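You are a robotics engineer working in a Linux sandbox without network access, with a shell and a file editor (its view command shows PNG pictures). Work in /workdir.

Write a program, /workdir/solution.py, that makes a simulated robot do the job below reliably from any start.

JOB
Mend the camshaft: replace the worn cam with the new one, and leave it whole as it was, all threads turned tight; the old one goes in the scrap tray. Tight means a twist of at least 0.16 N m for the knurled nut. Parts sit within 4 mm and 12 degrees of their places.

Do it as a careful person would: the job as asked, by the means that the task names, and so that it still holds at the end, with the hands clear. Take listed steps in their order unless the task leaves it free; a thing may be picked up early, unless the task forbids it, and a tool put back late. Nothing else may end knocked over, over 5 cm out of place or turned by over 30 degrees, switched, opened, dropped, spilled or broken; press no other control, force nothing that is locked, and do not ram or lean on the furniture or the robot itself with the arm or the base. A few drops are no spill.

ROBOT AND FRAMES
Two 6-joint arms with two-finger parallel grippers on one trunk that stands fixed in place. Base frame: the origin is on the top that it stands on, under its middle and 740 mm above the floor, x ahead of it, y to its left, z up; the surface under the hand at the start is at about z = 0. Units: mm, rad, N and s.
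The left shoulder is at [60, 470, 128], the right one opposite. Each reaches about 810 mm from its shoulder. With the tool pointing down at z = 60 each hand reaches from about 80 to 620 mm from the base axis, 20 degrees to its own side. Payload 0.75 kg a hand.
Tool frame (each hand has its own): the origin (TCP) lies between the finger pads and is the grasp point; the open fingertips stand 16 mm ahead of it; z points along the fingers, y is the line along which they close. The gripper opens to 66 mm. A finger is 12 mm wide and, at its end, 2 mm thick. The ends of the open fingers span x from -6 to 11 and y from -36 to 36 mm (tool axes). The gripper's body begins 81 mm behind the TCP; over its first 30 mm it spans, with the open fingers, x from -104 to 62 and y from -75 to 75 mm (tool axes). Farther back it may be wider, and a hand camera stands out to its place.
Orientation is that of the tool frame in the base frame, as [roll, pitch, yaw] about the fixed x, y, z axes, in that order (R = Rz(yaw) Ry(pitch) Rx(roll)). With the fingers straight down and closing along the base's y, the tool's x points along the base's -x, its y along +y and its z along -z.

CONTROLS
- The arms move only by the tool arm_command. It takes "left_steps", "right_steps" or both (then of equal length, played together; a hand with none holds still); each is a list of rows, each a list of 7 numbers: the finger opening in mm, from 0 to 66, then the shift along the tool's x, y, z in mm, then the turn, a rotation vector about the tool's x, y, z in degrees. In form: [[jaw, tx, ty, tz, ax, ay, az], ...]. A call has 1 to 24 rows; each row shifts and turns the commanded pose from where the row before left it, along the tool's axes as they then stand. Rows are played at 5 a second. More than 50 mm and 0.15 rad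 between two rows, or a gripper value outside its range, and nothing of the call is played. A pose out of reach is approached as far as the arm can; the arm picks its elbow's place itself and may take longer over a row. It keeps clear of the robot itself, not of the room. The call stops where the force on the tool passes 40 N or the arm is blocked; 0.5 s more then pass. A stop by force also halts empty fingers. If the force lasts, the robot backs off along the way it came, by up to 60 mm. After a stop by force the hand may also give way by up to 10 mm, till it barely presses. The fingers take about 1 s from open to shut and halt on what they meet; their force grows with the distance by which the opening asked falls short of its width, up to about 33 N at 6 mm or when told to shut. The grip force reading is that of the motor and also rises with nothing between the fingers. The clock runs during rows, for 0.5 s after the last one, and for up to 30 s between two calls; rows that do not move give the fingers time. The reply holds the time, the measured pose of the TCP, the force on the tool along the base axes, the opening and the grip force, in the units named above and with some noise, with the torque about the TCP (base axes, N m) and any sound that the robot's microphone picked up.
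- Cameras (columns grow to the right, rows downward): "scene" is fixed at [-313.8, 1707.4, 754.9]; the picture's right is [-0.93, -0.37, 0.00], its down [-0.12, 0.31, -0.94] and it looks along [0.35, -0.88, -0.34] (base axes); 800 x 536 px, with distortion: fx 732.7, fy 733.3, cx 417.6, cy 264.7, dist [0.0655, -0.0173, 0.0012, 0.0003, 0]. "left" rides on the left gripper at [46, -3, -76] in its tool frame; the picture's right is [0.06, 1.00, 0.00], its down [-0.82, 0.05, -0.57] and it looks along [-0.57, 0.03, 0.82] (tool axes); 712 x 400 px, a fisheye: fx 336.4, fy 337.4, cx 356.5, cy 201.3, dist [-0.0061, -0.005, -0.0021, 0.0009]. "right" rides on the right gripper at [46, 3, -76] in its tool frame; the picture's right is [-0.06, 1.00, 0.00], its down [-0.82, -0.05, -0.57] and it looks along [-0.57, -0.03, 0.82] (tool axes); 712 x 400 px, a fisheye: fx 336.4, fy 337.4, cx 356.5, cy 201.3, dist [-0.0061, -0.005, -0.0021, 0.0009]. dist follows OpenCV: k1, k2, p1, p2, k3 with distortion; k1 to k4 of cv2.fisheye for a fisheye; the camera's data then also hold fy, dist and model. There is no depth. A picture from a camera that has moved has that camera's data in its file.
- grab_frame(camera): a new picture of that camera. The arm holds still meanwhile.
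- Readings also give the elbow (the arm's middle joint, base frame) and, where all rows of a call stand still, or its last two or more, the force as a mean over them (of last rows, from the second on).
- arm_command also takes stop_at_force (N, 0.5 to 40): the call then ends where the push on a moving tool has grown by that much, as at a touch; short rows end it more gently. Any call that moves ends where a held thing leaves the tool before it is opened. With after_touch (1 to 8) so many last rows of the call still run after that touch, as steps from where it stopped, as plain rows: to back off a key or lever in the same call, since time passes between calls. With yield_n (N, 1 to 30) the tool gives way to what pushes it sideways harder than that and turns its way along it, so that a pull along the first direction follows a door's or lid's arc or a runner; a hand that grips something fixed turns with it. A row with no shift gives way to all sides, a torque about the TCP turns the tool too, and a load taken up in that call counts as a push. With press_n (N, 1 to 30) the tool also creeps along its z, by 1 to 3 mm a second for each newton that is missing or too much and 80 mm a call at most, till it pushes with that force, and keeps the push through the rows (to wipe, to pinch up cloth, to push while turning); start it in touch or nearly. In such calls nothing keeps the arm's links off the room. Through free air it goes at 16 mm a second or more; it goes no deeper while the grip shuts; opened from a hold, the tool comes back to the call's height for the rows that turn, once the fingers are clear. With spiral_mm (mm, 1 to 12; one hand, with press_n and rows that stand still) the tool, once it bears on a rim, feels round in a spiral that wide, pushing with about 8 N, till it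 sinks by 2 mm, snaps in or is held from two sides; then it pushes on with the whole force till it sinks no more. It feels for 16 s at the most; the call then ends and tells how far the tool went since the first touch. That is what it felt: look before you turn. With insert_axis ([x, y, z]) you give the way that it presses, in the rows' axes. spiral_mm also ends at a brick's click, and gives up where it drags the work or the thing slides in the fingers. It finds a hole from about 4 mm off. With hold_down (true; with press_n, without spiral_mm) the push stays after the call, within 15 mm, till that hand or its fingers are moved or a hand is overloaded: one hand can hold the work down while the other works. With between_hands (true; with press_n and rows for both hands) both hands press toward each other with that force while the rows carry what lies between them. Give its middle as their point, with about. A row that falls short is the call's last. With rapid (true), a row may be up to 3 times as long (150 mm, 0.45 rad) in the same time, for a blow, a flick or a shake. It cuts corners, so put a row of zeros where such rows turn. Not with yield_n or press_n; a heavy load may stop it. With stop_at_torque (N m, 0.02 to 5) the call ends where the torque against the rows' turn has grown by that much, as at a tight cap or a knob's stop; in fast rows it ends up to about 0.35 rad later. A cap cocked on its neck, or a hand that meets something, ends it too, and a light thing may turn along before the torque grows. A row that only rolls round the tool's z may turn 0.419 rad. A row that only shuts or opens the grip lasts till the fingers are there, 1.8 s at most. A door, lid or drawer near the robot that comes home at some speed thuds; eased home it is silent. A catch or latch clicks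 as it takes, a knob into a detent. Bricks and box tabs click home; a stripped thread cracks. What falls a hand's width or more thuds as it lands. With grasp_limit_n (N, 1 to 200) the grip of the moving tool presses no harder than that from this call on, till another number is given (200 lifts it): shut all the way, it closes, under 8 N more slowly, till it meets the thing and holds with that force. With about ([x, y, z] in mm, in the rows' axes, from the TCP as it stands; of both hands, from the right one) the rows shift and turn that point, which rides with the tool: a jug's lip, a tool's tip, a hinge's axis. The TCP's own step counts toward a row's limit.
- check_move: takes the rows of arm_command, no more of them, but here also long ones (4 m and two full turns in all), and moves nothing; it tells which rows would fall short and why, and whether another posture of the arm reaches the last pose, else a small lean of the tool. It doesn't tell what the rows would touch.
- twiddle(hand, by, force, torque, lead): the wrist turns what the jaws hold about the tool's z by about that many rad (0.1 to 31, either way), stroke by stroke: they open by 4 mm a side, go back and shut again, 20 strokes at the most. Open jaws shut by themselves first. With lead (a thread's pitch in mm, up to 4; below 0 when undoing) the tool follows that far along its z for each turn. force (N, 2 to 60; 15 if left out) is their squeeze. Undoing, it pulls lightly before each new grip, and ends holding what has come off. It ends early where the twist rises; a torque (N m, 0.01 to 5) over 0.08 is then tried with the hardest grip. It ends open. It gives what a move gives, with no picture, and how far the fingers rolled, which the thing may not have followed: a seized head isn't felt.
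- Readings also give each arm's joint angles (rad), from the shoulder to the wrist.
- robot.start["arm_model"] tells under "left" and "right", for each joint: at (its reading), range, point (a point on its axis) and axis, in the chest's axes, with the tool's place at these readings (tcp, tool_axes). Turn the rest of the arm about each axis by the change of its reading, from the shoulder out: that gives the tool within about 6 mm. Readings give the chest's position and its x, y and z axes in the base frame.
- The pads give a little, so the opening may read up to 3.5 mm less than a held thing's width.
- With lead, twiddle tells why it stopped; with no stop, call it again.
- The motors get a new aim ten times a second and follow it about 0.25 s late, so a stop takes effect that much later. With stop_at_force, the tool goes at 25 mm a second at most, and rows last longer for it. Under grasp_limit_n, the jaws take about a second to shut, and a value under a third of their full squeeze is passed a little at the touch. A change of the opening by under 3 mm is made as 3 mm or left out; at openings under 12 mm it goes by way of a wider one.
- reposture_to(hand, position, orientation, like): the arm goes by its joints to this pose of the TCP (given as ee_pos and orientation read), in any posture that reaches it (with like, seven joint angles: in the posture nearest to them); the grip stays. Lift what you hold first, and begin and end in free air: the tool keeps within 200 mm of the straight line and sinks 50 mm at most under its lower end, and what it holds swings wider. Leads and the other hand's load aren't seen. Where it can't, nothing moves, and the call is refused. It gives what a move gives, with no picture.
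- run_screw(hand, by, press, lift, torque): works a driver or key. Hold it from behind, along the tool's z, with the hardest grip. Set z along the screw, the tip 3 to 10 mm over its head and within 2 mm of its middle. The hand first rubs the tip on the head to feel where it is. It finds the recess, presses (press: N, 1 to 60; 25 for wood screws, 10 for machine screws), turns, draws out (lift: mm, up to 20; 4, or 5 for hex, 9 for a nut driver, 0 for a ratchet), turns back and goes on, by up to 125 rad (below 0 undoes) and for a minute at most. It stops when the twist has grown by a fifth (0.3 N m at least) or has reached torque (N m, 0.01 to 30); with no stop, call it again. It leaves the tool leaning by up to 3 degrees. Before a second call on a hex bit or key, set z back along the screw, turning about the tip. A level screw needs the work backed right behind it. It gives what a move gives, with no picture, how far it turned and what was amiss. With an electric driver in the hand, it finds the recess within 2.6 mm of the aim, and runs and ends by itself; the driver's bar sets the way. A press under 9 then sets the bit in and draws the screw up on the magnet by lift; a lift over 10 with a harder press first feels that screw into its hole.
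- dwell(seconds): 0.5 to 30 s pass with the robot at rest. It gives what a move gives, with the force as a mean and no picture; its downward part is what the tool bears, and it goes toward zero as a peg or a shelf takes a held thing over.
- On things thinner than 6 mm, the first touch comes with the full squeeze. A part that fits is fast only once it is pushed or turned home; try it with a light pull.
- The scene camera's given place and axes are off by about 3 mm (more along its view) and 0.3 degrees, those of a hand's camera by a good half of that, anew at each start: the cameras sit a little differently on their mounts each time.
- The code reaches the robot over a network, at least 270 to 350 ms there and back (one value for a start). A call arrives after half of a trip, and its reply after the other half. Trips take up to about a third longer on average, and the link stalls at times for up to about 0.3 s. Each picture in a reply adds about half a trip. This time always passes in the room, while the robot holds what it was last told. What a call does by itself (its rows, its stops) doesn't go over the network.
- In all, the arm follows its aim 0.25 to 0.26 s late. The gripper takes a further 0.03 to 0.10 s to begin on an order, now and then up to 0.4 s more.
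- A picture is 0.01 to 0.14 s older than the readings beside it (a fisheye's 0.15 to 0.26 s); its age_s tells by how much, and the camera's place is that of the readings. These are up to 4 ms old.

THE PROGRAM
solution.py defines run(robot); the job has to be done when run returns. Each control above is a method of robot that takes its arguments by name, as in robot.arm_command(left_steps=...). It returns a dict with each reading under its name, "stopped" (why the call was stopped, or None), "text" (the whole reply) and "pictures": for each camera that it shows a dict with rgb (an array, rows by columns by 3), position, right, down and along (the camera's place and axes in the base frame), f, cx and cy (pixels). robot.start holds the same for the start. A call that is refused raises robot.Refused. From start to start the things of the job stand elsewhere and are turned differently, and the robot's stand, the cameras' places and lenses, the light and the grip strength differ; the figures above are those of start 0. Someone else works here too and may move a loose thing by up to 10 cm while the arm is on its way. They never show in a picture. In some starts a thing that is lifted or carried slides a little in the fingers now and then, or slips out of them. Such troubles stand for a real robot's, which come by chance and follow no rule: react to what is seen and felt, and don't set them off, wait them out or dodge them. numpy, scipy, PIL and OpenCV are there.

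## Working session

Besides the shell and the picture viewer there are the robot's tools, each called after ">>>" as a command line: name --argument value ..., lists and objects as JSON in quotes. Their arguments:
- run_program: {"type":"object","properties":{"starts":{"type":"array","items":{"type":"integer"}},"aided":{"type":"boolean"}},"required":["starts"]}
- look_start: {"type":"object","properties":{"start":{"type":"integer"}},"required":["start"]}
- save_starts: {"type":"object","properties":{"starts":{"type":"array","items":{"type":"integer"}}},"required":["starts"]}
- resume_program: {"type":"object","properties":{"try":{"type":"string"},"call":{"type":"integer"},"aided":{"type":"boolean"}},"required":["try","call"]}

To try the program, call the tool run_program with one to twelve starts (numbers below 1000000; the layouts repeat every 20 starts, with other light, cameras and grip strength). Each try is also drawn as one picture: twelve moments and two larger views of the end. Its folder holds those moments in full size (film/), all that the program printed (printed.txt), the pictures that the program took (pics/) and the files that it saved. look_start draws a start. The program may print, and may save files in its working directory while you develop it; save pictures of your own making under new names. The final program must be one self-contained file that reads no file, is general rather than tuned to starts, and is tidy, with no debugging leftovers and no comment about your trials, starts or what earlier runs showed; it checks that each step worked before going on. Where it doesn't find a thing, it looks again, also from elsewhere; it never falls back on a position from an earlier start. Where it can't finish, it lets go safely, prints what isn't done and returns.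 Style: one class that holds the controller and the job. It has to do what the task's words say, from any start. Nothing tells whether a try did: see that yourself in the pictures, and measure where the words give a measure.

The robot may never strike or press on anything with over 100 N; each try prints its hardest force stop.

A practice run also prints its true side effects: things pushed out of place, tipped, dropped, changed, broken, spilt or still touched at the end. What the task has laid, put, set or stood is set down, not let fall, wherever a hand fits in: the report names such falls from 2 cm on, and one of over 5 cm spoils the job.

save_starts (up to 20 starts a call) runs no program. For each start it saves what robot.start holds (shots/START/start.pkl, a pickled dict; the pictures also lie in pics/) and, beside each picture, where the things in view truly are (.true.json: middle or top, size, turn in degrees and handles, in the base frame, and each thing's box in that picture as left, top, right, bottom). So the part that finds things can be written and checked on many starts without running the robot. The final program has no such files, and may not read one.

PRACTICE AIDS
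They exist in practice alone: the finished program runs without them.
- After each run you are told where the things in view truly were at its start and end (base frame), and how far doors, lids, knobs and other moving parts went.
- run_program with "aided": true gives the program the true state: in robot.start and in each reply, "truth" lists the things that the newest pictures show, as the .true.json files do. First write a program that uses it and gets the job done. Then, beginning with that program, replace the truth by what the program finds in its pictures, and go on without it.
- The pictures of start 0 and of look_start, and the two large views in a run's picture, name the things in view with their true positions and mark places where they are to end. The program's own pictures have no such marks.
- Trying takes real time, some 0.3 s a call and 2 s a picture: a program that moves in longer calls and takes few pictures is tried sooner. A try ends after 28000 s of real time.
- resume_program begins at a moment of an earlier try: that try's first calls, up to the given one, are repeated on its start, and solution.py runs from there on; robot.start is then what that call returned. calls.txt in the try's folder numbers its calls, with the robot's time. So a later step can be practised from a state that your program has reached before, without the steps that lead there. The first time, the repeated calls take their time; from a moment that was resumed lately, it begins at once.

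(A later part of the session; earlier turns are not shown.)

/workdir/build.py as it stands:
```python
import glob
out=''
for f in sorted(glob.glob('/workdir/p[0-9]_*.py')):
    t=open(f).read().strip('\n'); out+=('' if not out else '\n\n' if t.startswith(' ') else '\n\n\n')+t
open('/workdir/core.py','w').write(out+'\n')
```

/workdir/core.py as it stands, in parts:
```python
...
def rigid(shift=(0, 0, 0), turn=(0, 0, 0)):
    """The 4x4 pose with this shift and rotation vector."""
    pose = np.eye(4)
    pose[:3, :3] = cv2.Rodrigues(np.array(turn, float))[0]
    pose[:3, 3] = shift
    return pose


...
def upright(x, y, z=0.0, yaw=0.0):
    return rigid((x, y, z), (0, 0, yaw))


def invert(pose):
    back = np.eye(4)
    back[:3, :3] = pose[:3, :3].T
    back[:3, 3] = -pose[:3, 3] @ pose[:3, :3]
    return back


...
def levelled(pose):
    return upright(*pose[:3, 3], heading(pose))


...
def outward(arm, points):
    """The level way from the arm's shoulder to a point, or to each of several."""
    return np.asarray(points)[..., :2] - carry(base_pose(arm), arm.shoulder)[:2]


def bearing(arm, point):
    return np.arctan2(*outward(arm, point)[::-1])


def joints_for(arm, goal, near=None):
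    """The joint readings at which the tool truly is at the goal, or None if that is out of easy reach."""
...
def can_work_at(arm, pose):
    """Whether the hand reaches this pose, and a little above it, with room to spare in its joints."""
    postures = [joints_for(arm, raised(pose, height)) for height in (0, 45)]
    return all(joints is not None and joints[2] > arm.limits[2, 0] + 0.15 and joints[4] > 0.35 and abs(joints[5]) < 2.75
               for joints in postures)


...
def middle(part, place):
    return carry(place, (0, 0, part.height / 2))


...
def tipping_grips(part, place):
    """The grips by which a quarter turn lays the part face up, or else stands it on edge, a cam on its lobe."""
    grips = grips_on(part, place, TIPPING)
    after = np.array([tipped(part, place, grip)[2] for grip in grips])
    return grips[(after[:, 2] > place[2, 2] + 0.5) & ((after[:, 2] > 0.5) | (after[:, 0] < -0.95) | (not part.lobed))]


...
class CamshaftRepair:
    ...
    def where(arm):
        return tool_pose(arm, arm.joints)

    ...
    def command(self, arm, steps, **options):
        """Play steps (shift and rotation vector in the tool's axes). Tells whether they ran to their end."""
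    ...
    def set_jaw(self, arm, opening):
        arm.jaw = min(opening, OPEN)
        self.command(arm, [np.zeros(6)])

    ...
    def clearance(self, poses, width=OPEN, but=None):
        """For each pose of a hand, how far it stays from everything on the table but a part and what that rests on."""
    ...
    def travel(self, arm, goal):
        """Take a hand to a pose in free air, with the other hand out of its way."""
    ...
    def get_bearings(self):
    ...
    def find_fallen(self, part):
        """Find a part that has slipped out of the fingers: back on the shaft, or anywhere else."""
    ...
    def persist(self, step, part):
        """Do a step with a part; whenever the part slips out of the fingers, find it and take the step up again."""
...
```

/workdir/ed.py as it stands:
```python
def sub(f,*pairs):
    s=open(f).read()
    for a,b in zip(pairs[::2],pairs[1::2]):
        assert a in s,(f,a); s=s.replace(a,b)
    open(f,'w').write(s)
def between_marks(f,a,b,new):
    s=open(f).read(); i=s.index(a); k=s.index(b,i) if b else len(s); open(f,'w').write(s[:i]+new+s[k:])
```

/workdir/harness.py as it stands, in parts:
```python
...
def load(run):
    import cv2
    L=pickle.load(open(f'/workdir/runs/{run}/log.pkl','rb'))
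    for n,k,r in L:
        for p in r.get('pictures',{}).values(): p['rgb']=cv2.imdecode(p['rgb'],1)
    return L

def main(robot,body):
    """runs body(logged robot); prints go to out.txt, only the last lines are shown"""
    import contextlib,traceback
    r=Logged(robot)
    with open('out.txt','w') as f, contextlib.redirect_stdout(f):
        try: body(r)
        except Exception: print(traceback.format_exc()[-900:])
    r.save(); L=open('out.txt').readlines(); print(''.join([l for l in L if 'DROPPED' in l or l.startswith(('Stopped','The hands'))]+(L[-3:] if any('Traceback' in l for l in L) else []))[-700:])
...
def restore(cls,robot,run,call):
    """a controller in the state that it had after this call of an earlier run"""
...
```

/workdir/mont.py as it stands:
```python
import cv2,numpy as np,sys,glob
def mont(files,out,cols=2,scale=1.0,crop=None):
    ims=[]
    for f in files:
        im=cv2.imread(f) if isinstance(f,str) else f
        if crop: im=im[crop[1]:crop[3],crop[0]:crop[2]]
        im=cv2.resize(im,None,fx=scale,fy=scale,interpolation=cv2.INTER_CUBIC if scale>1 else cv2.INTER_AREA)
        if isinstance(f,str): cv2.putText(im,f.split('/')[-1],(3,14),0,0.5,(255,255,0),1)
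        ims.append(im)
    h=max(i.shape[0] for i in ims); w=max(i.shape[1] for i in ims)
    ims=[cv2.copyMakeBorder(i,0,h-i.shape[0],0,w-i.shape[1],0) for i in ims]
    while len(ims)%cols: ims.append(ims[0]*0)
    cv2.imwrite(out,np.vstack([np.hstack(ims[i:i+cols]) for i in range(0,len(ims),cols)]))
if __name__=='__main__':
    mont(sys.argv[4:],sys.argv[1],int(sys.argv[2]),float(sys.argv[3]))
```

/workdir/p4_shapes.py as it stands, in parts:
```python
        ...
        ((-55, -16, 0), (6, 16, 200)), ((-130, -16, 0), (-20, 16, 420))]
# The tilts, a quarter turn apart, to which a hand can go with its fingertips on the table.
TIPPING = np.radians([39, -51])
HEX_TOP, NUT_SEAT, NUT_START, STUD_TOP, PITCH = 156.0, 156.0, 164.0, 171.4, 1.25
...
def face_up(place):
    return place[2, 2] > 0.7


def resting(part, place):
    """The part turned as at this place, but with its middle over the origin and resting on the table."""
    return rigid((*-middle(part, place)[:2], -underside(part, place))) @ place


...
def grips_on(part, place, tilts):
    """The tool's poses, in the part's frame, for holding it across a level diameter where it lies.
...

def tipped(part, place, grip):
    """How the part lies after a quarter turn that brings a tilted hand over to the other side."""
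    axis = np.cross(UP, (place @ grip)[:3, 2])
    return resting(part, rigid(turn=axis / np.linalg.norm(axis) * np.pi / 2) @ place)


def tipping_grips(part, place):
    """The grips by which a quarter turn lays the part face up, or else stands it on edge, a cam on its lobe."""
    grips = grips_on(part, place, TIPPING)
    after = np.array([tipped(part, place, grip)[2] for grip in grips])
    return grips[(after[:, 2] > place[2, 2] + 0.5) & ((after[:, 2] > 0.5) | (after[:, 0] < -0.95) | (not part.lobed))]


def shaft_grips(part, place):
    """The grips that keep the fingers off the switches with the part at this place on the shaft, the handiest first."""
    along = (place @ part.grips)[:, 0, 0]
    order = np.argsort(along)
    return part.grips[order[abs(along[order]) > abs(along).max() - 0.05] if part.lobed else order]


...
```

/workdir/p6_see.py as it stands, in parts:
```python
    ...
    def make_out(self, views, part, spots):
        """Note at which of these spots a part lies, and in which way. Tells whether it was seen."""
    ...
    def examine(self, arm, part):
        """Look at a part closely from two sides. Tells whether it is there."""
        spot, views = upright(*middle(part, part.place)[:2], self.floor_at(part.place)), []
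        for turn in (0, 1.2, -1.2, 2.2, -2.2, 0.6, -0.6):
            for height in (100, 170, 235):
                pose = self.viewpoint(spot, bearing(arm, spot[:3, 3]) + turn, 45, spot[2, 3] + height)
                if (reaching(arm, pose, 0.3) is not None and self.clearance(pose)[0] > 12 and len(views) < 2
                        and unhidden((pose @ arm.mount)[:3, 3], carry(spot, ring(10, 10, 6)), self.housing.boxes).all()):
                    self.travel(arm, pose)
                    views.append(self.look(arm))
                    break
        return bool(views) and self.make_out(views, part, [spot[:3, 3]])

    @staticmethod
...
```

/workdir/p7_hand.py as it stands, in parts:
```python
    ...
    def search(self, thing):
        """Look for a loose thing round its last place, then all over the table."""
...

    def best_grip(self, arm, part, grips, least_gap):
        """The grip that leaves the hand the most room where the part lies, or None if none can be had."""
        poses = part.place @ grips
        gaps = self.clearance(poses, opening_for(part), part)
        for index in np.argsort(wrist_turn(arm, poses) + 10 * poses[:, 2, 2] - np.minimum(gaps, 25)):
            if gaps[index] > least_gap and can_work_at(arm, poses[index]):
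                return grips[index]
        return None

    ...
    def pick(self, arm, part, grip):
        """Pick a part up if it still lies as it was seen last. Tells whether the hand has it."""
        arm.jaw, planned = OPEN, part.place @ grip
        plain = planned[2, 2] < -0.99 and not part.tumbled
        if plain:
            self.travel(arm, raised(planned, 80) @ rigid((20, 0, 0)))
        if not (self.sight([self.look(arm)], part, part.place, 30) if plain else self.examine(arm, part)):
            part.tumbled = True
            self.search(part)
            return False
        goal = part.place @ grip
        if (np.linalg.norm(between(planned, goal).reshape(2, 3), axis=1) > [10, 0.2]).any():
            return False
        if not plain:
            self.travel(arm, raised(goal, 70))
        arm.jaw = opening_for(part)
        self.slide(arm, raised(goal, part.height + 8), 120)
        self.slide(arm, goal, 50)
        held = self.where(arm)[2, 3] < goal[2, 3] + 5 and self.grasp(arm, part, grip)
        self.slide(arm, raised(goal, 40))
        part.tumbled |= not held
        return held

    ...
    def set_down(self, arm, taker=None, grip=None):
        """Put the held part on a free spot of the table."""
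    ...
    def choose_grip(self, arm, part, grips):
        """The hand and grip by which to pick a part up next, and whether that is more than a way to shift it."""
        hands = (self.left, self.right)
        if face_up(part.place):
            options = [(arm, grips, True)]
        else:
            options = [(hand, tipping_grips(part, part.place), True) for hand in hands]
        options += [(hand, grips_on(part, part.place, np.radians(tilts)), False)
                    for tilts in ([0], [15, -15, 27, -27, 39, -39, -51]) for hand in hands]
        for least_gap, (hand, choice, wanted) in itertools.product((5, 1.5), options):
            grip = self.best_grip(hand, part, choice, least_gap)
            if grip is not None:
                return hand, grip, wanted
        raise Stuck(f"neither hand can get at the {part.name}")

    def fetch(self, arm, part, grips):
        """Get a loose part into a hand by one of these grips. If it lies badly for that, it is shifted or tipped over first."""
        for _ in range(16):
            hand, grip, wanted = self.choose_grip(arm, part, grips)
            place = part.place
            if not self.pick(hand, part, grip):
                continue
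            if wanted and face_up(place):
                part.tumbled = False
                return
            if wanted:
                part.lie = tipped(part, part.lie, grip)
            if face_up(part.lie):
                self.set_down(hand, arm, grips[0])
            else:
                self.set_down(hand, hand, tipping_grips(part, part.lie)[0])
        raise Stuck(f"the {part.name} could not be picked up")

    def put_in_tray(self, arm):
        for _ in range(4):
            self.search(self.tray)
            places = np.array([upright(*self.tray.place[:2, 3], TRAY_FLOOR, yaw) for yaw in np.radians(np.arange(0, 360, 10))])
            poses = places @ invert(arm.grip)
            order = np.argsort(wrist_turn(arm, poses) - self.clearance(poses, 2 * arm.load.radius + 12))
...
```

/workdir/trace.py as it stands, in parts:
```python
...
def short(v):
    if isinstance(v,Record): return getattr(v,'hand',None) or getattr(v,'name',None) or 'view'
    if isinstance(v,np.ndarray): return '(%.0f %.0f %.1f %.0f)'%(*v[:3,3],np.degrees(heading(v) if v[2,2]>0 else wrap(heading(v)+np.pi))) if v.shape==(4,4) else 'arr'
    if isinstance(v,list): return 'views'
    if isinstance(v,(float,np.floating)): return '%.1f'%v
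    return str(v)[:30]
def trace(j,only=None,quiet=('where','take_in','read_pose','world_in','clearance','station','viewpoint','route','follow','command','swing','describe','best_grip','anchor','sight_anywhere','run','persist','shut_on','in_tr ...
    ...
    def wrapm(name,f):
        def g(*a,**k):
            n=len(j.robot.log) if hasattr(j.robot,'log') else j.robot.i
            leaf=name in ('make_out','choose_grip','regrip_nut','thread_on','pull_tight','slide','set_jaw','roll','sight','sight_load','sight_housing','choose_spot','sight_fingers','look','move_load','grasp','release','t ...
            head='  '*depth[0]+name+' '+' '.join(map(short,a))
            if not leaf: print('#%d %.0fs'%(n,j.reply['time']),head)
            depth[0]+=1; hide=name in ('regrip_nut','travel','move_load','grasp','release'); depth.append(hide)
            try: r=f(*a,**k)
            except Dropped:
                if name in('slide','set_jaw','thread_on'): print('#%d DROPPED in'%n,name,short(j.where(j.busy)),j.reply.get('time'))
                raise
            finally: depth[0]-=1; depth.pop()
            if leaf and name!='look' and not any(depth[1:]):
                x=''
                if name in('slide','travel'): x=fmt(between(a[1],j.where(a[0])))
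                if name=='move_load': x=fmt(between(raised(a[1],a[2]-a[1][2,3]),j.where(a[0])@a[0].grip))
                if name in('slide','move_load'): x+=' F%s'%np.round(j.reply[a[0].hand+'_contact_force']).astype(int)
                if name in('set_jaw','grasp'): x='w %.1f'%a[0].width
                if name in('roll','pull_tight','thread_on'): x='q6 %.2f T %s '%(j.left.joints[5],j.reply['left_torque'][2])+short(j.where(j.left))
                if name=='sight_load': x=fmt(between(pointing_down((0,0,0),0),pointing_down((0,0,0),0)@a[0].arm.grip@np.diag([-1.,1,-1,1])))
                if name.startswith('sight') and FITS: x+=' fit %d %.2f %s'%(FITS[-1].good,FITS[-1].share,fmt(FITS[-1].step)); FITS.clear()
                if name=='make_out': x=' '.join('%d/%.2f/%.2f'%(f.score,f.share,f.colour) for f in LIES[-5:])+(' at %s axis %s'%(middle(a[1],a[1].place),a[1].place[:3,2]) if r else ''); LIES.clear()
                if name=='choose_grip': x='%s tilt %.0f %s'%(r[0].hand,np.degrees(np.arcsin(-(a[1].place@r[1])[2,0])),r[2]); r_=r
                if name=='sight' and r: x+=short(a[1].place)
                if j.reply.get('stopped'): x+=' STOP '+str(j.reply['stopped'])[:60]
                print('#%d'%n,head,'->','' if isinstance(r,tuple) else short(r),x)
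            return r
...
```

```bash
cd /workdir && cat > t9.py <<'E'
from dbg import *
from harness import load,restore
run='031_start40'; L=load(run)
class R: start=L[0][2]
j=restore(CamshaftRepair,R,run,284); part=j.nut; lie=part.lies[1]
print([(t.name,np.round(t.place[:3,3])) for t in j.things if t.place is not None and hasattr(t,'name')], np.degrees(bearing(j.left,(-104,190))),np.linalg.norm(outward(j.left,(-104,190))))
for xy in ((-104,190),(-170,130)):
  for yaw in range(0,360,30):
    part.place=upright(*xy,0,np.radians(yaw))@lie
    G=tipping_grips(part,part.place); P=part.place@G
    print(yaw,j.clearance(P,58,part).round(),[None if q is None else q[2:].round(1) for q in (joints_for(j.left,p) for p in P)])
E
python3 t9.py
```

```text
[('camshaft unit', array([0., 0., 0.])), ('scrap tray', array([ 171., -219.,   -3.])), ('nut', array([-75., 165., 108.])), ('yellow cam', array([  0.,   0., 143.])), ('upper spacer', array([  0.,   0., 133.])), ('green cam', array([  0.,   0., 122.])), ('lower spacer', array([  0.,   0., 112.])), ('worn cam', array([ 171., -220.,    2.])), ('new cam', array([  0.,   0., 101.]))] -65.28486962569976 209.14698290849316
0 [0. 0.] [array([2.3, 0.5, 1.3, 0.5]), array([ 2.3,  0.5,  1.4, -2.8])]
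30 [0. 0.] [array([2.5, 0.7, 1.1, 0.6]), array([ 2.5,  0.8,  1.2, -2.7])]
60 [0. 0.] [array([2.7, 1. , 0.9, 0.8]), array([ 2.8,  1.1,  1.1, -2.7])]
90 [0. 0.] [array([3. , 1.4, 0.6, 1. ]), None]
120 [0. 0.] [None, None]
150 [0. 0.] [array([ 2.9, -1.2,  0.7, -0.8]), array([ 2.9, -1.4,  0.9,  2.8])]
180 [18. 18.] [array([ 2.7, -0.8,  1. , -0.6]), array([ 2.7, -0.9,  1.1,  2.7])]
210 [30. 29.] [array([ 2.4, -0.6,  1.2, -0.5]), array([ 2.4, -0.6,  1.3,  2.8])]
240 [24. 22.] [array([ 2.3, -0.3,  1.3, -0.3]), array([ 2.2, -0.4,  1.5,  2.9])]
270 [0. 0.] [array([ 2.2, -0.1,  1.4, -0.1]), None]
300 [0. 0.] [array([2.1, 0.1, 1.4, 0.1]), None]
330 [0. 0.] [array([2.2, 0.3, 1.4, 0.3]), array([ 2.1,  0.3,  1.6, -2.9])]
0 [0. 0.] [array([2.3, 0.7, 1.2, 0.6]), array([ 2.3,  0.7,  1.3, -2.6])]
30 [22.  3.] [array([2.5, 0.9, 0.9, 0.8]), array([ 2.5,  1.1,  1.1, -2.6])]
60 [0. 0.] [array([2.8, 1.3, 0.7, 0.9]), array([ 2.8,  1.6,  0.9, -2.7])]
90 [0. 0.] [array([2.9, 2.4, 0.2, 0.6]), None]
120 [0. 0.] [array([ 2.8, -1.5,  0.5, -0.9]), array([ 2.9, -1.8,  0.8,  2.8])]
150 [30. 30.] [array([ 2.6, -1. ,  0.9, -0.8]), array([ 2.6, -1.2,  1. ,  2.7])]
180 [53. 31.] [array([ 2.4, -0.7,  1.1, -0.6]), array([ 2.4, -0.8,  1.3,  2.7])]
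210 [30. 30.] [array([ 2.2, -0.4,  1.3, -0.5]), array([ 2.1, -0.5,  1.5,  2.8])]
240 [28.  2.] [array([ 2. , -0.2,  1.5, -0.3]), array([ 1.9, -0.3,  1.6,  2.9])]
270 [16.  0.] [array([ 2. , -0. ,  1.5, -0. ]), None]
300 [0. 0.] [array([2. , 0.2, 1.5, 0.2]), array([ 1.9,  0.2,  1.7, -2.9])]
330 [0. 0.] [array([2.1, 0.4, 1.4, 0.5]), array([ 2. ,  0.5,  1.5, -2.7])]
```

```bash
cd /workdir && python3 - <<'E'
from ed import *
between_marks('p4_shapes.py','def tipped(','def shaft_grips(','''def tipped(part, place, grip):
    """How the part lies once the hand that holds it so has tilted as far as it can, the way that turns its face up."""
    tool = place @ grip
    ends = [resting(part, rigid(turn=tool[:3, 1] * (limit - np.arcsin(tool[2, 0]))) @ place) for limit in (TILTS.min(), TILTS.max())]
    return max(ends, key=lambda end: end[2, 2])


def tipping_grips(part, place):
    """The grips by which a part on edge can be laid over, and one on its face stood on edge, a cam on its lobe."""
    grips = grips_on(part, place, TILTS)
    lobe, _, face = np.transpose([tipped(part, place, grip)[2, :3] for grip in grips])
    return grips[face > 0.6 if place[2, 2] > -0.7 else (face > -0.05) & ((lobe < -0.95) | (not part.lobed))]


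''')
sub('p4_shapes.py','''# The tilts, a quarter turn apart, to which a hand can go with its fingertips on the table.
TIPPING = np.radians([39, -51])''','''# How a hand can be tilted with its fingertips on the table. The farthest two lie a quarter turn apart.
TILTS = np.radians([0, 15, -15, 27, -27, 39, -39, -51])''')
sub('p7_hand.py','''        options += [(hand, grips_on(part, part.place, np.radians(tilts)), False)
                    for tilts in ([0], [15, -15, 27, -27, 39, -39, -51]) for hand in hands]''',
'''        options += [(hand, grips_on(part, part.place, tilts), False) for tilts in (TILTS[:1], TILTS[1:]) for hand in hands]''',
'''            if wanted and face_up(place):
                part.tumbled = False
                return
            if wanted:
                part.lie = tipped(part, part.lie, grip)
            if face_up(part.lie):
                self.set_down(hand, arm, grips[0])
            else:
                self.set_down(hand, hand, tipping_grips(part, part.lie)[0])
''','''            if face_up(part.lie):
                if wanted:
                    return
                self.set_down(hand, arm, grips[0])
            elif wanted:
                part.lie = tipped(part, part.lie, grip)
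                self.set_down(hand)
                self.find_again(hand, part)
            else:
                self.set_down(hand, hand, tipping_grips(part, part.lie)[0])
''','''            place = part.place
            if not self.pick(''','''            if not self.pick(''',
'''            part.tumbled = True
            self.search(part)
            return False
''','''            self.find_again(arm, part)
            return False
''','''    def best_grip(''','''    def find_again(self, arm, part):
        """Find out where a part has got to and how it lies now."""
        part.tumbled = True
        if not self.examine(arm, part):
            self.search(part)

    def best_grip(''','''        part.tumbled |= not held
''','''        if not held:
            self.find_again(arm, part)
''')
sub('p6_see.py','''        return bool(views) and self.make_out(views, part, [spot[:3, 3]])
''','''        seen = bool(views) and self.make_out(views, part, [spot[:3, 3]])
        part.tumbled &= not (seen and face_up(part.place))
        return seen
''')
sub('trace.py','np.arcsin(-(a[1]','np.arcsin((a[1]')
E
python3 build.py
cat > solution.py <<'E'
for f in ('core','harness','trace'): exec(open('/workdir/%s.py'%f).read())
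def run(robot): main(robot,body)
def body(r):
    j=restore(CamshaftRepair,r,'031_start40',284); trace(j)
    j.find_fallen(j.nut)
    j.fetch(j.left,j.nut,j.nut.grips)
    j.set_down(j.left)
E
```

```text
(no output)
```

>>> resume_program --try "031_start40" --call 284 --aided true

```text
start 40: the program ran to its end; ended at 659 s after 50 calls; force stops 0; side effects: none; picture: runs/032_start40/film.png
truly, at the start (base frame, mm): blue cam middle [241.0, 90.0, 65.0], turned -90.0 degrees; cam spacer middle [245.0, 90.0, 76.0], turned -90.0 degrees; white cam middle [247.0, 93.0, 86.0], turned 150.0 degrees; cam spacer middle [245.0, 90.0, 97.0], turned -90.0 degrees; new cam middle [215.0, -130.0, 6.0], turned 144.0 degrees; cam spacer middle [245.0, 90.0, 117.0], turned -90.0 degrees; green cam middle [243.0, 93.0, 128.0], turned -150.0 degrees; cam spacer middle [245.0, 90.0, 138.0], turned -90.0 degrees; yellow cam middle [243.0, 87.0, 149.0], turned -30.0 degrees; knurled nut middle [245.0, 90.0, 165.0], turned -90.0 degrees; worn cam middle [247.0, 87.0, 107.0], turned 30.0 degrees; scrap tray top [415.0, -130.0, 4.0], turned -110.0 degrees; cam switch housing middle [257.0, 90.0, 85.0], turned -90.0 degrees; scrap tray middle [415.0, -130.0, 18.0], turned -110.0 degrees; timing chart middle [410.0, 460.0, 133.0], turned -108.0 degrees
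truly, at the end (base frame, mm): blue cam middle [241.0, 90.0, 65.0], turned -90.0 degrees; cam spacer middle [245.0, 90.0, 76.0], turned -90.0 degrees; white cam middle [247.0, 94.0, 86.0], turned 150.0 degrees; cam spacer middle [245.0, 90.0, 97.0], turned -90.0 degrees; new cam middle [247.0, 87.0, 107.0], turned 30.0 degrees; cam spacer middle [245.0, 90.0, 117.0], turned -90.0 degrees; green cam middle [243.0, 94.0, 128.0], turned -150.0 degrees; cam spacer middle [245.0, 90.0, 138.0], turned -91.0 degrees; yellow cam middle [243.0, 86.0, 149.0], turned -31.0 degrees; knurled nut middle [170.0, 255.0, 9.0], turned -46.0 degrees; worn cam middle [418.0, -131.0, 10.0], turned 71.0 degrees; cam switch housing middle [257.0, 90.0, 85.0], turned -90.0 degrees; timing chart middle [410.0, 460.0, 133.0], turned -108.0 degrees
```

```bash
cd /workdir && cut -c1-185 runs/032_start40/out.txt; cat > tr.py <<'E'
import sys
from harness import load
L=load(sys.argv[1]); last=None
for m,(n,k,r) in enumerate(L):
    t=[(t['centre'],t['yaw'],t['tilt']) for t in r.get('truth',[]) if sys.argv[2] in t['name'] and 'centre' in t and (len(sys.argv)<4 or t['centre'][2]<int(sys.argv[3]))]
    if t and t!=last or r.get('heard'): print(m,t,r.get('left_width'),r.get('heard') or '',end=' | ')
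    last=t or last
E
python3 tr.py 032_start40 nut
```

```text
#1 562s find_fallen nut
#1   set_jaw left 66.0 -> None w 65.8
#2 564s   search nut
#2     travel left (-108 226 230.0 -62) -> None [-0.9  0.4  0.8][-0.1 -0.3  0. ]
#5 567s     sight_tumbled view nut (-75 165 0.0 0) 140
#5       make_out views nut views -> True 67/0.83/0.64 -109/0.20/0.45 -69/0.25/0.37 71/0.85/0.70 -96/0.25/0.32 at [-104.5  146.5   16.7] axis [-0.9 -0.3  0. ]
#5 567s     examine left nut
#5       travel left (-120 189 100.0 -70) -> None [-0.4 -0.8 -0.3][-0.2 -0.1 -0.3]
#7       travel left (-149 147 100.0 -1) -> None [-0.  -0.1  0.8][0.1 0.2 0.2]
#11       make_out views nut views -> True -124/0.28/0.43 41/0.63/0.81 -210/0.21/0.46 at [-103.2  148.    18.3] axis [-0.9 -0.4  0. ]
#11 578s fetch left nut arr
#11   choose_grip left nut arr ->  left tilt 0 True
#11 578s   pick left nut (-8 0 11.0 1)
#11 578s     examine left nut
#11       travel left (-119 190 100.0 -69) -> None [-0.3  0.1  0.1][ 0.  -0.1 -0.1]
#15       travel left (-148 148 100.0 -0) -> None [-0.1  0.2  0.9][-0.1  0.1  0.3]
#19       make_out views nut views -> True -138/0.25/0.44 51/0.65/0.84 -205/0.21/0.45 at [-103.3  148.    18.5] axis [-0.9 -0.4  0. ]
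#19     travel left (-106 147 96.5 -159) -> None [0.2 1.2 0.4][-0.2  0.1 -0.2]
#20     slide left (-106 147 51.5 -159) 120 -> True [-0.2  0.2  0.3][-0.  -0.   0.1] F[ 1 -1  3]
#21     slide left (-106 147 26.5 -159) 50 -> True [-0.2  0.   0.9][ 0.2 -0.  -0.1] F[ 0 -2  2]
#22     grasp left nut (-8 0 11.0 1) -> True w 32.2
#23     slide left (-106 147 66.5 -159) -> True [ 0.1 -0.6  1.9][ 0.  -0.1 -0.3] F[ 0  0 -7]
#24 606s   set_down left
#24     choose_spot left None None -> (-80 150 8.4 -0) 
#24     travel left (-79 150 122.0 0) -> None [1.5 2.5 0.6][-0.3  0.7 -0.4]
#27 614s     lay left (-80 150 8.4 -0)
#27       move_load left (-80 150 8.4 -0) 20.4 120 -> -1.8 [ 0.6 -0.1 -1.8][-0.1  0.5 -0. ] F[0 0 2]
#28       move_load left (-80 150 8.4 -0) 7.4 40 False -> 0.5 [-0.6 -1.3  0.2][ 0.1 -0.  -0.1] F[-3  3 10]
#29       release left -> None 
#30       slide left (-80 148 64.7 0) 100 -> True [ 0.6 -1.2 -0.3][0.1 0.3 0.1] F[ 2  1 -5]
#31 621s   find_again left nut
#31 621s     examine left nut
#31       travel left (-95 189 100.0 -63) -> None [0.8 0.9 0.4][-0.1  0.2  0.1]
#35       travel left (-120 144 100.0 5) -> None [-0.7  1.2  1.6][-0.  -0.  -0.1]
#39       make_out views nut views -> True 93/0.76/1.00 -133/0.30/0.64 -21/0.52/0.92 at [-85.9 147.1   8.5] axis [0. 0. 1.]
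#39   choose_grip left nut arr ->  left tilt 0 True
#39 637s   pick left nut (1 -2 20.5 -60)
#39     travel left (-94 162 100.5 -61) -> None [1.1 0.3 0.7][-0.2  0.2  0. ]
#41     sight views nut (-86 147 0.0 -1) 30 -> True  fit 80 0.87 [ 0.5 -0.6 -3.3][0.1 0.1 0. ](-85 146 -3.3 -1)
#41     slide left (-84 144 42.2 -61) 120 -> True [-0.5  0.9 -0.5][-0.2  0.3 -0. ] F[0 0 3]
#42     slide left (-84 144 17.2 -61) 50 -> True [-0.5  0.6  0.5][-0.1  0.1 -0. ] F[ 0 -1  6]
#43     grasp left nut (1 -2 20.5 -60) -> True w 32.5
#44     slide left (-84 144 57.2 -61) -> True [ 0.3 -0.1  1.2][-0.2  0.3  0.1] F[-1 -1 -6]
#45 649s set_down left
#45   choose_spot left None None -> (-75 165 0.0 -60) 
#45   travel left (-74 163 120.5 -60) -> None [-0.2 -0.1  0. ][-0.3  0.   0.1]
#47     sight_load view -> None [ 3.  0. 17.][ 0.2  0.6 -0.1] fit 55 0.60 [-0.5  0.   3.5][-0.2  0.6  0.1]
#47 651s   lay left (-75 165 0.0 -60)
#47     move_load left (-75 165 0.0 -60) 12.0 120 -> 0.3 [-0.8  1.4  0.3][-0.1  0.3  0. ] F[ 0 -2  2]
#48     move_load left (-75 165 0.0 -60) -1.0 40 False -> 0.7 [-0.3  0.3  0.7][ 0.2 -0.1  0. ] F[ 0  0 13]
#49     release left -> None 
#50     slide left (-68 166 62.3 -60) 100 -> True [-0.3  0.3 -0.8][-0.1 -0.   0.1] F[ 0 -1 -5]
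0 [([141.0, 237.0, 17.0], 110.0, 90)] 65.8  | 22 [([141.0, 238.0, 17.0], 110.0, 90)] 32.2  | 23 [([141.0, 238.0, 56.0], 110.0, 90)] 32.2  | 24 [([169.0, 242.0, 112.0], -56.0, 40)] 32.2  | 25 [([170.0, 242.0, 113.0], -55.0, 40)] 32.2  | 27 [([169.0, 239.0, 25.0], -55.0, 40)] 32.2  | 28 [([170.0, 238.0, 14.0], -55.0, 39)] 32.2  | 29 [([159.0, 237.0, 9.0], -48.0, 0)] 46.2  | 43 [([158.0, 237.0, 9.0], -47.0, 0)] 32.5  | 44 [([159.0, 238.0, 48.0], -47.0, 0)] 32.5  | 45 [([169.0, 256.0, 112.0], -46.0, 0)] 32.5  | 47 [([170.0, 256.0, 21.0], -46.0, 0)] 32.5  | 48 [([169.0, 255.0, 9.0], -46.0, 1)] 32.5  | 49 [([170.0, 255.0, 9.0], -46.0, 0)] 45.1  | 
```

```bash
cd /workdir && cat > falls.py <<'E'
for f in ('core','harness','trace'): exec(open('/workdir/%s.py'%f).read())
def run(robot): main(robot,body)
def truth(j,part):
    T=j.reply.get('truth',[]); key={'nut':'nut','upper spacer':'spacer'}.get(part.name,part.name)
    b=[t for t in T if t['name']=='blue cam']
    if b: j.sh=np.array(b[0]['centre'][:2])+[4,0]
    return [((np.array(t['centre'])-[*j.sh,0]).astype(int).tolist(),t['tilt']) for t in T if key in t['name'] and 'centre' in t and (key!='spacer' or np.hypot(*(t['centre'][:2]-j.sh))>8 or t['centre'][2]>125)]
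def body(r):
    j=CamshaftRepair(r); trace(j); j.get_bearings()
    rng=np.random.default_rng(int(abs(r.start['left_ee_pos'][0])*1000+abs(r.start['right_ee_pos'][1])*10))
    parts=[j.nut,*j.upper_parts[:2]]
    for p in parts: j.persist(j.park,p)
    arm=j.left
    for k in range(7):
        if not parts: break
        part=parts[k%len(parts)]
        try:
            j.persist(lambda p:j.fetch(arm,p,p.grips),part); print('@@ #%d HELD'%(len(r.log)-1),part.name,truth(j,part))
            for _ in range(50):
                a=rng.uniform(1.2,3.6); over=rng.random()<0.4; d=rng.uniform(25,90) if over else rng.uniform(130,220)
                pose=upright(d*np.cos(a),d*np.sin(a),190 if over else rng.uniform(60,190),bearing(arm,(0,0))+rng.uniform(-1.5,1.5))@rigid(turn=(0,rng.choice([0,0.7,-0.9,-0.9]),0))@invert(arm.grip)
                if can_work_at(arm,pose) and j.clearance(pose)[0]>14: break
            j.travel(arm,pose); part.place=levelled(j.where(arm)@arm.grip); arm.load=None; j.set_jaw(arm,OPEN); j.command(arm,[np.zeros(6)]*8)
            print('@@ #%d FELL'%(len(r.log)-1),part.name,'from',short(part.place),truth(j,part))
            j.find_fallen(part); print('@@ #%d FOUND'%(len(r.log)-1),middle(part,part.place),part.place[:3,2],truth(j,part))
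            j.persist(lambda p:j.fetch(arm,p,p.grips),part); print('@@ #%d AGAIN'%(len(r.log)-1),truth(j,part)); j.set_down(arm)
        except Dropped: j.find_fallen(part)
        except Stuck as e:
            print('@@ #%d STUCK'%(len(r.log)-1),e,truth(j,part)); parts.remove(part)
            if arm.load or j.right.load: break
E
cp falls.py solution.py
```

```text
(no output)
```

>>> run_program --starts '[33,35,38,45]' --aided true

```text
start 33: the program ran to its end; ended at 1180 s after 533 calls; force stops 0; side effects: cs cam yellow on the floor; picture: runs/033_start33/film.png
truly, at the start (base frame, mm): blue cam middle [341.0, 40.0, 65.0], turned -90.0 degrees; cam spacer middle [345.0, 40.0, 76.0], turned -90.0 degrees; white cam middle [347.0, 43.0, 86.0], turned 150.0 degrees; cam spacer middle [345.0, 40.0, 97.0], turned -90.0 degrees; new cam middle [369.0, -116.0, 6.0], turned 146.0 degrees; cam spacer middle [345.0, 40.0, 117.0], turned -90.0 degrees; green cam middle [343.0, 43.0, 128.0], turned -150.0 degrees; cam spacer middle [345.0, 40.0, 138.0], turned -90.0 degrees; yellow cam middle [343.0, 37.0, 149.0], turned -30.0 degrees; knurled nut middle [345.0, 40.0, 165.0], turned -90.0 degrees; worn cam middle [347.0, 37.0, 107.0], turned 30.0 degrees; scrap tray top [174.0, -131.0, 4.0], turned -126.0 degrees; cam switch housing middle [357.0, 40.0, 85.0], turned -90.0 degrees; scrap tray middle [174.0, -131.0, 18.0], turned -126.0 degrees
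truly, at the end (base frame, mm): blue cam middle [340.0, 41.0, 65.0], turned -90.0 degrees; cam spacer middle [344.0, 41.0, 76.0], turned -90.0 degrees; white cam middle [346.0, 44.0, 86.0], turned 150.0 degrees; cam spacer middle [344.0, 41.0, 97.0], turned -90.0 degrees; new cam middle [369.0, -116.0, 6.0], turned 146.0 degrees; cam spacer middle [344.0, 41.0, 118.0], turned -90.0 degrees; green cam middle [343.0, 44.0, 128.0], turned -150.0 degrees; knurled nut middle [315.0, 133.0, 15.0], turned 117.0 degrees; worn cam middle [346.0, 37.0, 107.0], turned 30.0 degrees; scrap tray top [174.0, -132.0, 4.0], turned -126.0 degrees; scrap tray middle [174.0, -132.0, 18.0], turned -126.0 degrees

start 35: the program ran to its end; ended at 720 s after 356 calls; force stops 0; side effects: none; picture: runs/033_start35/film.png
truly, at the start (base frame, mm): blue cam middle [291.0, 90.0, 65.0], turned -90.0 degrees; cam spacer middle [295.0, 90.0, 76.0], turned -90.0 degrees; white cam middle [297.0, 93.0, 86.0], turned 150.0 degrees; cam spacer middle [295.0, 90.0, 97.0], turned -90.0 degrees; new cam middle [152.0, 2.0, 6.0], turned 76.0 degrees; cam spacer middle [295.0, 90.0, 117.0], turned -90.0 degrees; green cam middle [293.0, 93.0, 128.0], turned -150.0 degrees; cam spacer middle [295.0, 90.0, 138.0], turned -90.0 degrees; yellow cam middle [293.0, 87.0, 149.0], turned -30.0 degrees; knurled nut middle [295.0, 90.0, 165.0], turned -90.0 degrees; worn cam middle [297.0, 87.0, 107.0], turned 30.0 degrees; scrap tray top [435.0, -154.0, 4.0], turned -77.0 degrees; cam switch housing middle [307.0, 90.0, 85.0], turned -90.0 degrees; timing chart middle [539.0, 327.0, 133.0], turned -91.0 degrees
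truly, at the end (base frame, mm): blue cam middle [290.0, 91.0, 65.0], turned -90.0 degrees; cam spacer middle [294.0, 91.0, 76.0], turned -90.0 degrees; white cam middle [296.0, 94.0, 86.0], turned 150.0 degrees; cam spacer middle [294.0, 91.0, 97.0], turned -90.0 degrees; new cam middle [152.0, 2.0, 6.0], turned 76.0 degrees; cam spacer middle [295.0, 90.0, 118.0], turned -90.0 degrees; green cam middle [293.0, 94.0, 128.0], turned -151.0 degrees; cam spacer middle [266.0, 115.0, 66.0], turned 114.0 degrees; knurled nut middle [57.0, 31.0, 9.0], turned -148.0 degrees; worn cam middle [296.0, 87.0, 107.0], turned 30.0 degrees; scrap tray top [435.0, -154.0, 4.0], turned -77.0 degrees; cam switch housing middle [306.0, 91.0, 85.0], turned -90.0 degrees; timing chart middle [540.0, 327.0, 133.0], turned -91.0 degrees; scrap tray middle [435.0, -154.0, 18.0], turned -77.0 degrees
#138 DROPPED in slide (-17 153 55.6 91) 284.7

start 38: the program ran to its end; ended at 897 s after 471 calls; force stops 2, the hardest at 40 N; side effects: none; picture: runs/033_start38/film.png
truly, at the start (base frame, mm): blue cam middle [191.0, 90.0, 65.0], turned -90.0 degrees; cam spacer middle [195.0, 90.0, 76.0], turned -90.0 degrees; white cam middle [197.0, 93.0, 86.0], turned 150.0 degrees; cam spacer middle [195.0, 90.0, 97.0], turned -90.0 degrees; new cam middle [319.0, -61.0, 6.0], turned 25.0 degrees; cam spacer middle [195.0, 90.0, 117.0], turned -90.0 degrees; green cam middle [193.0, 93.0, 128.0], turned -150.0 degrees; cam spacer middle [195.0, 90.0, 138.0], turned -90.0 degrees; yellow cam middle [193.0, 87.0, 149.0], turned -30.0 degrees; knurled nut middle [195.0, 90.0, 165.0], turned -90.0 degrees; worn cam middle [197.0, 87.0, 107.0], turned 30.0 degrees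; scrap tray top [117.0, -141.0, 4.0], turned -89.0 degrees; cam switch housing middle [207.0, 90.0, 85.0], turned -90.0 degrees; timing chart middle [403.0, 458.0, 133.0], turned -81.0 degrees
truly, at the end (base frame, mm): blue cam middle [190.0, 92.0, 65.0], turned -91.0 degrees; cam spacer middle [194.0, 92.0, 76.0], turned -91.0 degrees; white cam middle [196.0, 95.0, 86.0], turned 149.0 degrees; cam spacer middle [194.0, 92.0, 97.0], turned -91.0 degrees; new cam middle [319.0, -61.0, 6.0], turned 25.0 degrees; cam spacer middle [194.0, 92.0, 118.0], turned -91.0 degrees; green cam middle [192.0, 96.0, 128.0], turned -151.0 degrees; cam spacer middle [44.0, 211.0, 5.0], turned 113.0 degrees; yellow cam middle [99.0, 62.0, 12.0], turned 39.0 degrees; knurled nut middle [74.0, 36.0, 9.0], turned -13.0 degrees; worn cam middle [196.0, 89.0, 107.0], turned 29.0 degrees; scrap tray top [117.0, -141.0, 4.0], turned -89.0 degrees; cam switch housing middle [206.0, 92.0, 85.0], turned -91.0 degrees; scrap tray middle [117.0, -141.0, 18.0], turned -89.0 degrees

start 45: the program ran to its end; ended at 571 s after 261 calls; force stops 0; side effects: cs nut on the floor; picture: runs/033_start45/film.png
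truly, at the start (base frame, mm): blue cam middle [241.0, -10.0, 65.0], turned -90.0 degrees; cam spacer middle [245.0, -10.0, 76.0], turned -90.0 degrees; white cam middle [247.0, -6.0, 86.0], turned 150.0 degrees; cam spacer middle [245.0, -10.0, 97.0], turned -90.0 degrees; new cam middle [190.0, -198.0, 6.0], turned -7.0 degrees; cam spacer middle [245.0, -10.0, 117.0], turned -90.0 degrees; green cam middle [243.0, -6.0, 128.0], turned -150.0 degrees; cam spacer middle [245.0, -10.0, 138.0], turned -90.0 degrees; yellow cam middle [243.0, -13.0, 149.0], turned -30.0 degrees; knurled nut middle [245.0, -10.0, 165.0], turned -90.0 degrees; worn cam middle [247.0, -13.0, 107.0], turned 30.0 degrees; scrap tray top [366.0, -218.0, 4.0], turned -122.0 degrees; scrap tray middle [366.0, -218.0, 18.0], turned -122.0 degrees; cam switch housing middle [257.0, -10.0, 85.0], turned -90.0 degrees; timing chart middle [494.0, 265.0, 133.0], turned -93.0 degrees
truly, at the end (base frame, mm): blue cam middle [241.0, -10.0, 65.0], turned -90.0 degrees; cam spacer middle [245.0, -10.0, 76.0], turned -90.0 degrees; white cam middle [247.0, -6.0, 86.0], turned 150.0 degrees; cam spacer middle [245.0, -10.0, 97.0], turned -90.0 degrees; new cam middle [190.0, -198.0, 6.0], turned -7.0 degrees; cam spacer middle [245.0, -10.0, 118.0], turned -90.0 degrees; green cam middle [243.0, -7.0, 128.0], turned -150.0 degrees; cam spacer middle [184.0, 186.0, 5.0], turned -165.0 degrees; yellow cam middle [-40.0, -209.0, 6.0], turned 155.0 degrees; worn cam middle [247.0, -13.0, 107.0], turned 30.0 degrees; scrap tray top [366.0, -218.0, 4.0], turned -122.0 degrees; cam switch housing middle [257.0, -10.0, 85.0], turned -90.0 degrees; scrap tray middle [366.0, -218.0, 18.0], turned -122.0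 degrees
```

```bash
cd /workdir && for d in runs/033_*; do echo $d; grep "^@@" $d/out.txt | grep -v HELD | cut -c4-150; done
```

```text
runs/033_start33
#121 FELL nut from (-130 136 171.2 -61) [([-126, 140, 9], 0)]
#130 FOUND [-126.8  141.4    7.7] [0. 0. 1.] [([-126, 140, 9], 0)]
#136 AGAIN [([-126, 141, 49], 0)]
#151 FELL yellow cam from (-61 205 129.4 -73) [([-72, 220, 11], 11)]
#159 FOUND [-74.2 224.3   9.3] [0. 0. 1.] [([-72, 220, 11], 11)]
#165 AGAIN [([-72, 220, 52], 11)]
#181 FELL upper spacer from (-56 47 187.6 16) [([94, 99, 10], 20)]
#198 FOUND [ 95.2 100.1   1.1] [0. 0. 1.] [([94, 99, 10], 20)]
#198 STUCK neither hand can get at the upper spacer [([94, 99, 10], 20)]
#207 FELL yellow cam from (-136 122 162.5 4) [([-133, -80, 6], 180)]
#215 FOUND [-136.1  -81.     3.6] [-0. -0. -1.] [([-133, -80, 6], 180)]
#280 AGAIN [([-74, 208, 45], 0)]
#296 FELL nut from (0 43 189.7 -122) [([-29, 92, 15], 46)]
#461 STUCK the nut cannot be found [([-29, 92, 15], 46)]
#470 FELL yellow cam from (-76 22 193.5 -72) [([-1437, -139, -719], 90)]
#533 STUCK the yellow cam cannot be found [([-1437, -139, -719], 90)]
runs/033_start35
#121 FELL nut from (-76 106 138.8 -142) [([-15, 143, 9], 180)]
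#129 FOUND [-16.8 143.4   8.1] [ 0.  0. -1.] [([-15, 143, 9], 180)]
#155 AGAIN [([-14, 145, 46], 180)]
#190 FELL yellow cam from (18 146 165.1 -80) [([-6, 110, 6], 0)]
#200 FOUND [-10.4 108.7   4.1] [0. 0. 1.] [([-6, 110, 6], 0)]
#200 STUCK neither hand can get at the yellow cam [([-6, 110, 6], 0)]
#212 FELL nut from (-61 162 167.5 24) [([131, 260, 9], 180)]
#223 FOUND [127.8 261.4   8.2] [ 0.  0. -1.] [([131, 260, 9], 180)]
#273 AGAIN [([-114, 150, 49], 0)]
#288 FELL upper spacer from (-37 19 191.5 -79) [([-138, 43, 5], 180)]
#299 FOUND [-137.8   41.4    1.7] [0. 0. 1.] [([-138, 43, 5], 180)]
#308 AGAIN [([-138, 43, 43], 180)]
#327 FELL nut from (-43 -1 188.2 -132) [([-237, -60, 9], 0)]
#334 FOUND [-242.   -61.2    3.9] [0. 0. 1.] [([-237, -60, 9], 0)]
#334 STUCK neither hand can get at the nut [([-237, -60, 9], 0)]
#345 FELL upper spacer from (-26 32 192.3 -92) [([-28, 24, 66], 139)]
#356 FOUND [149.3  44.9  16.5] [ 1. -0.  0.] [([-28, 24, 66], 139)]
#356 STUCK neither hand can get at the upper spacer [([-28, 24, 66], 139)]
runs/033_start38
#126 FELL nut from (-53 9 189.5 -82) [([-48, -45, 61], 180)]
#136 FOUND [-47.1 -46.   57.4] [ 0.  0. -1.] [([-48, -45, 61], 180)]
#221 AGAIN [([-232, 149, 48], 0)]
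#238 FELL yellow cam from (-2 158 141.3 -144) [([62, 155, 6], 0)]
#247 FOUND [ 64.8 157.    4.3] [0. 0. 1.] [([62, 155, 6], 0)]
#256 AGAIN [([60, 155, 45], 0)]
#275 FELL upper spacer from (-25 158 144.7 13) [([-24, 166, 5], 0)]
#286 FOUND [-24.6 164.6   2.2] [0. 0. 1.] [([-24, 166, 5], 0)]
#294 AGAIN [([-25, 165, 45], 0)]
#311 FELL nut from (-162 39 73.1 -62) [([-120, -56, 9], 180)]
#321 FOUND [-119.5  -56.9    4.8] [ 0. -0. -1.] [([-120, -56, 9], 180)]
#321 STUCK neither hand can get at the nut [([-120, -56, 9], 180)]
#331 FELL yellow cam from (-24 44 191.7 -53) [([-20, 58, 58], 0)]
#340 FOUND [-20.3  61.2  56.7] [0. 0. 1.] [([-20, 58, 58], 0)]
#369 AGAIN [([-40, 163, 45], 0)]
#386 FELL upper spacer from (-96 142 177.5 -130) [([-19, 241, 5], 180)]
#397 FOUND [-20.9 240.9   1.5] [0. 0. 1.] [([-19, 241, 5], 180)]
#439 AGAIN [([-16, 242, 46], 180)]
#460 FELL yellow cam from (-173 12 104.7 -34) [([-95, -30, 12], 162)]
#471 FOUND [-92.  -34.3   7.8] [ 0. -0. -1.] [([-95, -30, 12], 162)]
#471 STUCK neither hand can get at the yellow cam [([-95, -30, 12], 162)]
runs/033_start45
#120 FELL nut from (-128 111 164.4 -64) [([-701, 114, -724], 55)]
#202 STUCK the nut cannot be found [([-711, 82, -731], 0)]
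#213 FELL upper spacer from (6 138 66.5 15) [([-7, 128, 5], 0)]
#223 FOUND [ -4.7 126.6   2.1] [0. 0. 1.] [([-7, 128, 5], 0)]
#231 AGAIN [([-7, 128, 43], 0)]
#248 FELL yellow cam from (-39 38 188.9 -26) [([-285, -199, 6], 180)]
```

```bash
cd /workdir && awk '/^@@ #129/,/^@@ #155/' runs/033_start35/out.txt | grep -v "travel\|slide" | cut -c1-170; python3 tr.py 033_start35 nut | tr '|' '\n' | awk '$1>128 && $1<156' | tr '\n' '|'; tail -12 runs/033_start45/out.txt | cut -c1-200
```

```text
@@ #129 FOUND [-16.8 143.4   8.1] [ 0.  0. -1.] [([-15, 143, 9], 180)]
#130 264s fetch left nut arr
#130   choose_grip left nut arr ->  left tilt 39 True
#130 264s   pick left nut (-0 9 1.5 -90)
#130 264s     examine left nut
#134       make_out views nut views -> True 87/0.75/0.85 -134/0.34/0.59 120/0.75/1.00 at [-17.2 143.3   7.9] axis [ 0.  0. -1.]
#137     grasp left nut (-0 9 1.5 -90) -> True w 32.6
#140 285s find_fallen nut
#140   set_jaw left 66.0 -> None w 65.7
#141 287s   search nut
#144 294s     sight_tumbled view nut (-17 144 0.0 0) 140
#144       make_out views nut views -> True -11/0.42/0.40 13/0.71/0.33 15/0.79/0.30 -58/0.35/0.42 15/0.74/0.33 at [-16.  144.6   7. ] axis [ 0. -0. -1.]
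#144 294s     examine left nut
#148       make_out views nut views -> True 102/0.78/0.88 -164/0.29/0.59 100/0.72/1.00 at [-17.  144.    5.8] axis [0. 0. 1.]
#148 300s fetch left nut arr
#148   choose_grip left nut arr ->  left tilt 0 True
#148 300s   pick left nut (0 2 20.5 90)
#152     sight views nut (-17 144 -2.7 -2) 30 -> True  fit 64 0.70 [-1.8  2.5 -3.9][ 0.1 -0.   0. ](-16 145 -6.6 -2)
#154     grasp left nut (0 2 20.5 90) -> True w 32.5
@@ #155 AGAIN [([-14, 145, 46], 180)]
 138 [([279.0, 235.0, 9.0], -164.0, 180)] 0.0  | 154 [([275.0, 235.0, 9.0], -167.0, 180)] 32.5  | 155 [([280.0, 236.0, 46.0], -166.0, 180)] 32.4  |  File "<string>", line 937, in swing
  File "<string>", line 926, in follow
  File "<string>", line 904, in command
  File "<string>", line 889, in anchor
  File "<string>", line 10, in call
           ~~~~~~~~~~~~^^
Refused: it found no way there; nothing moved
```

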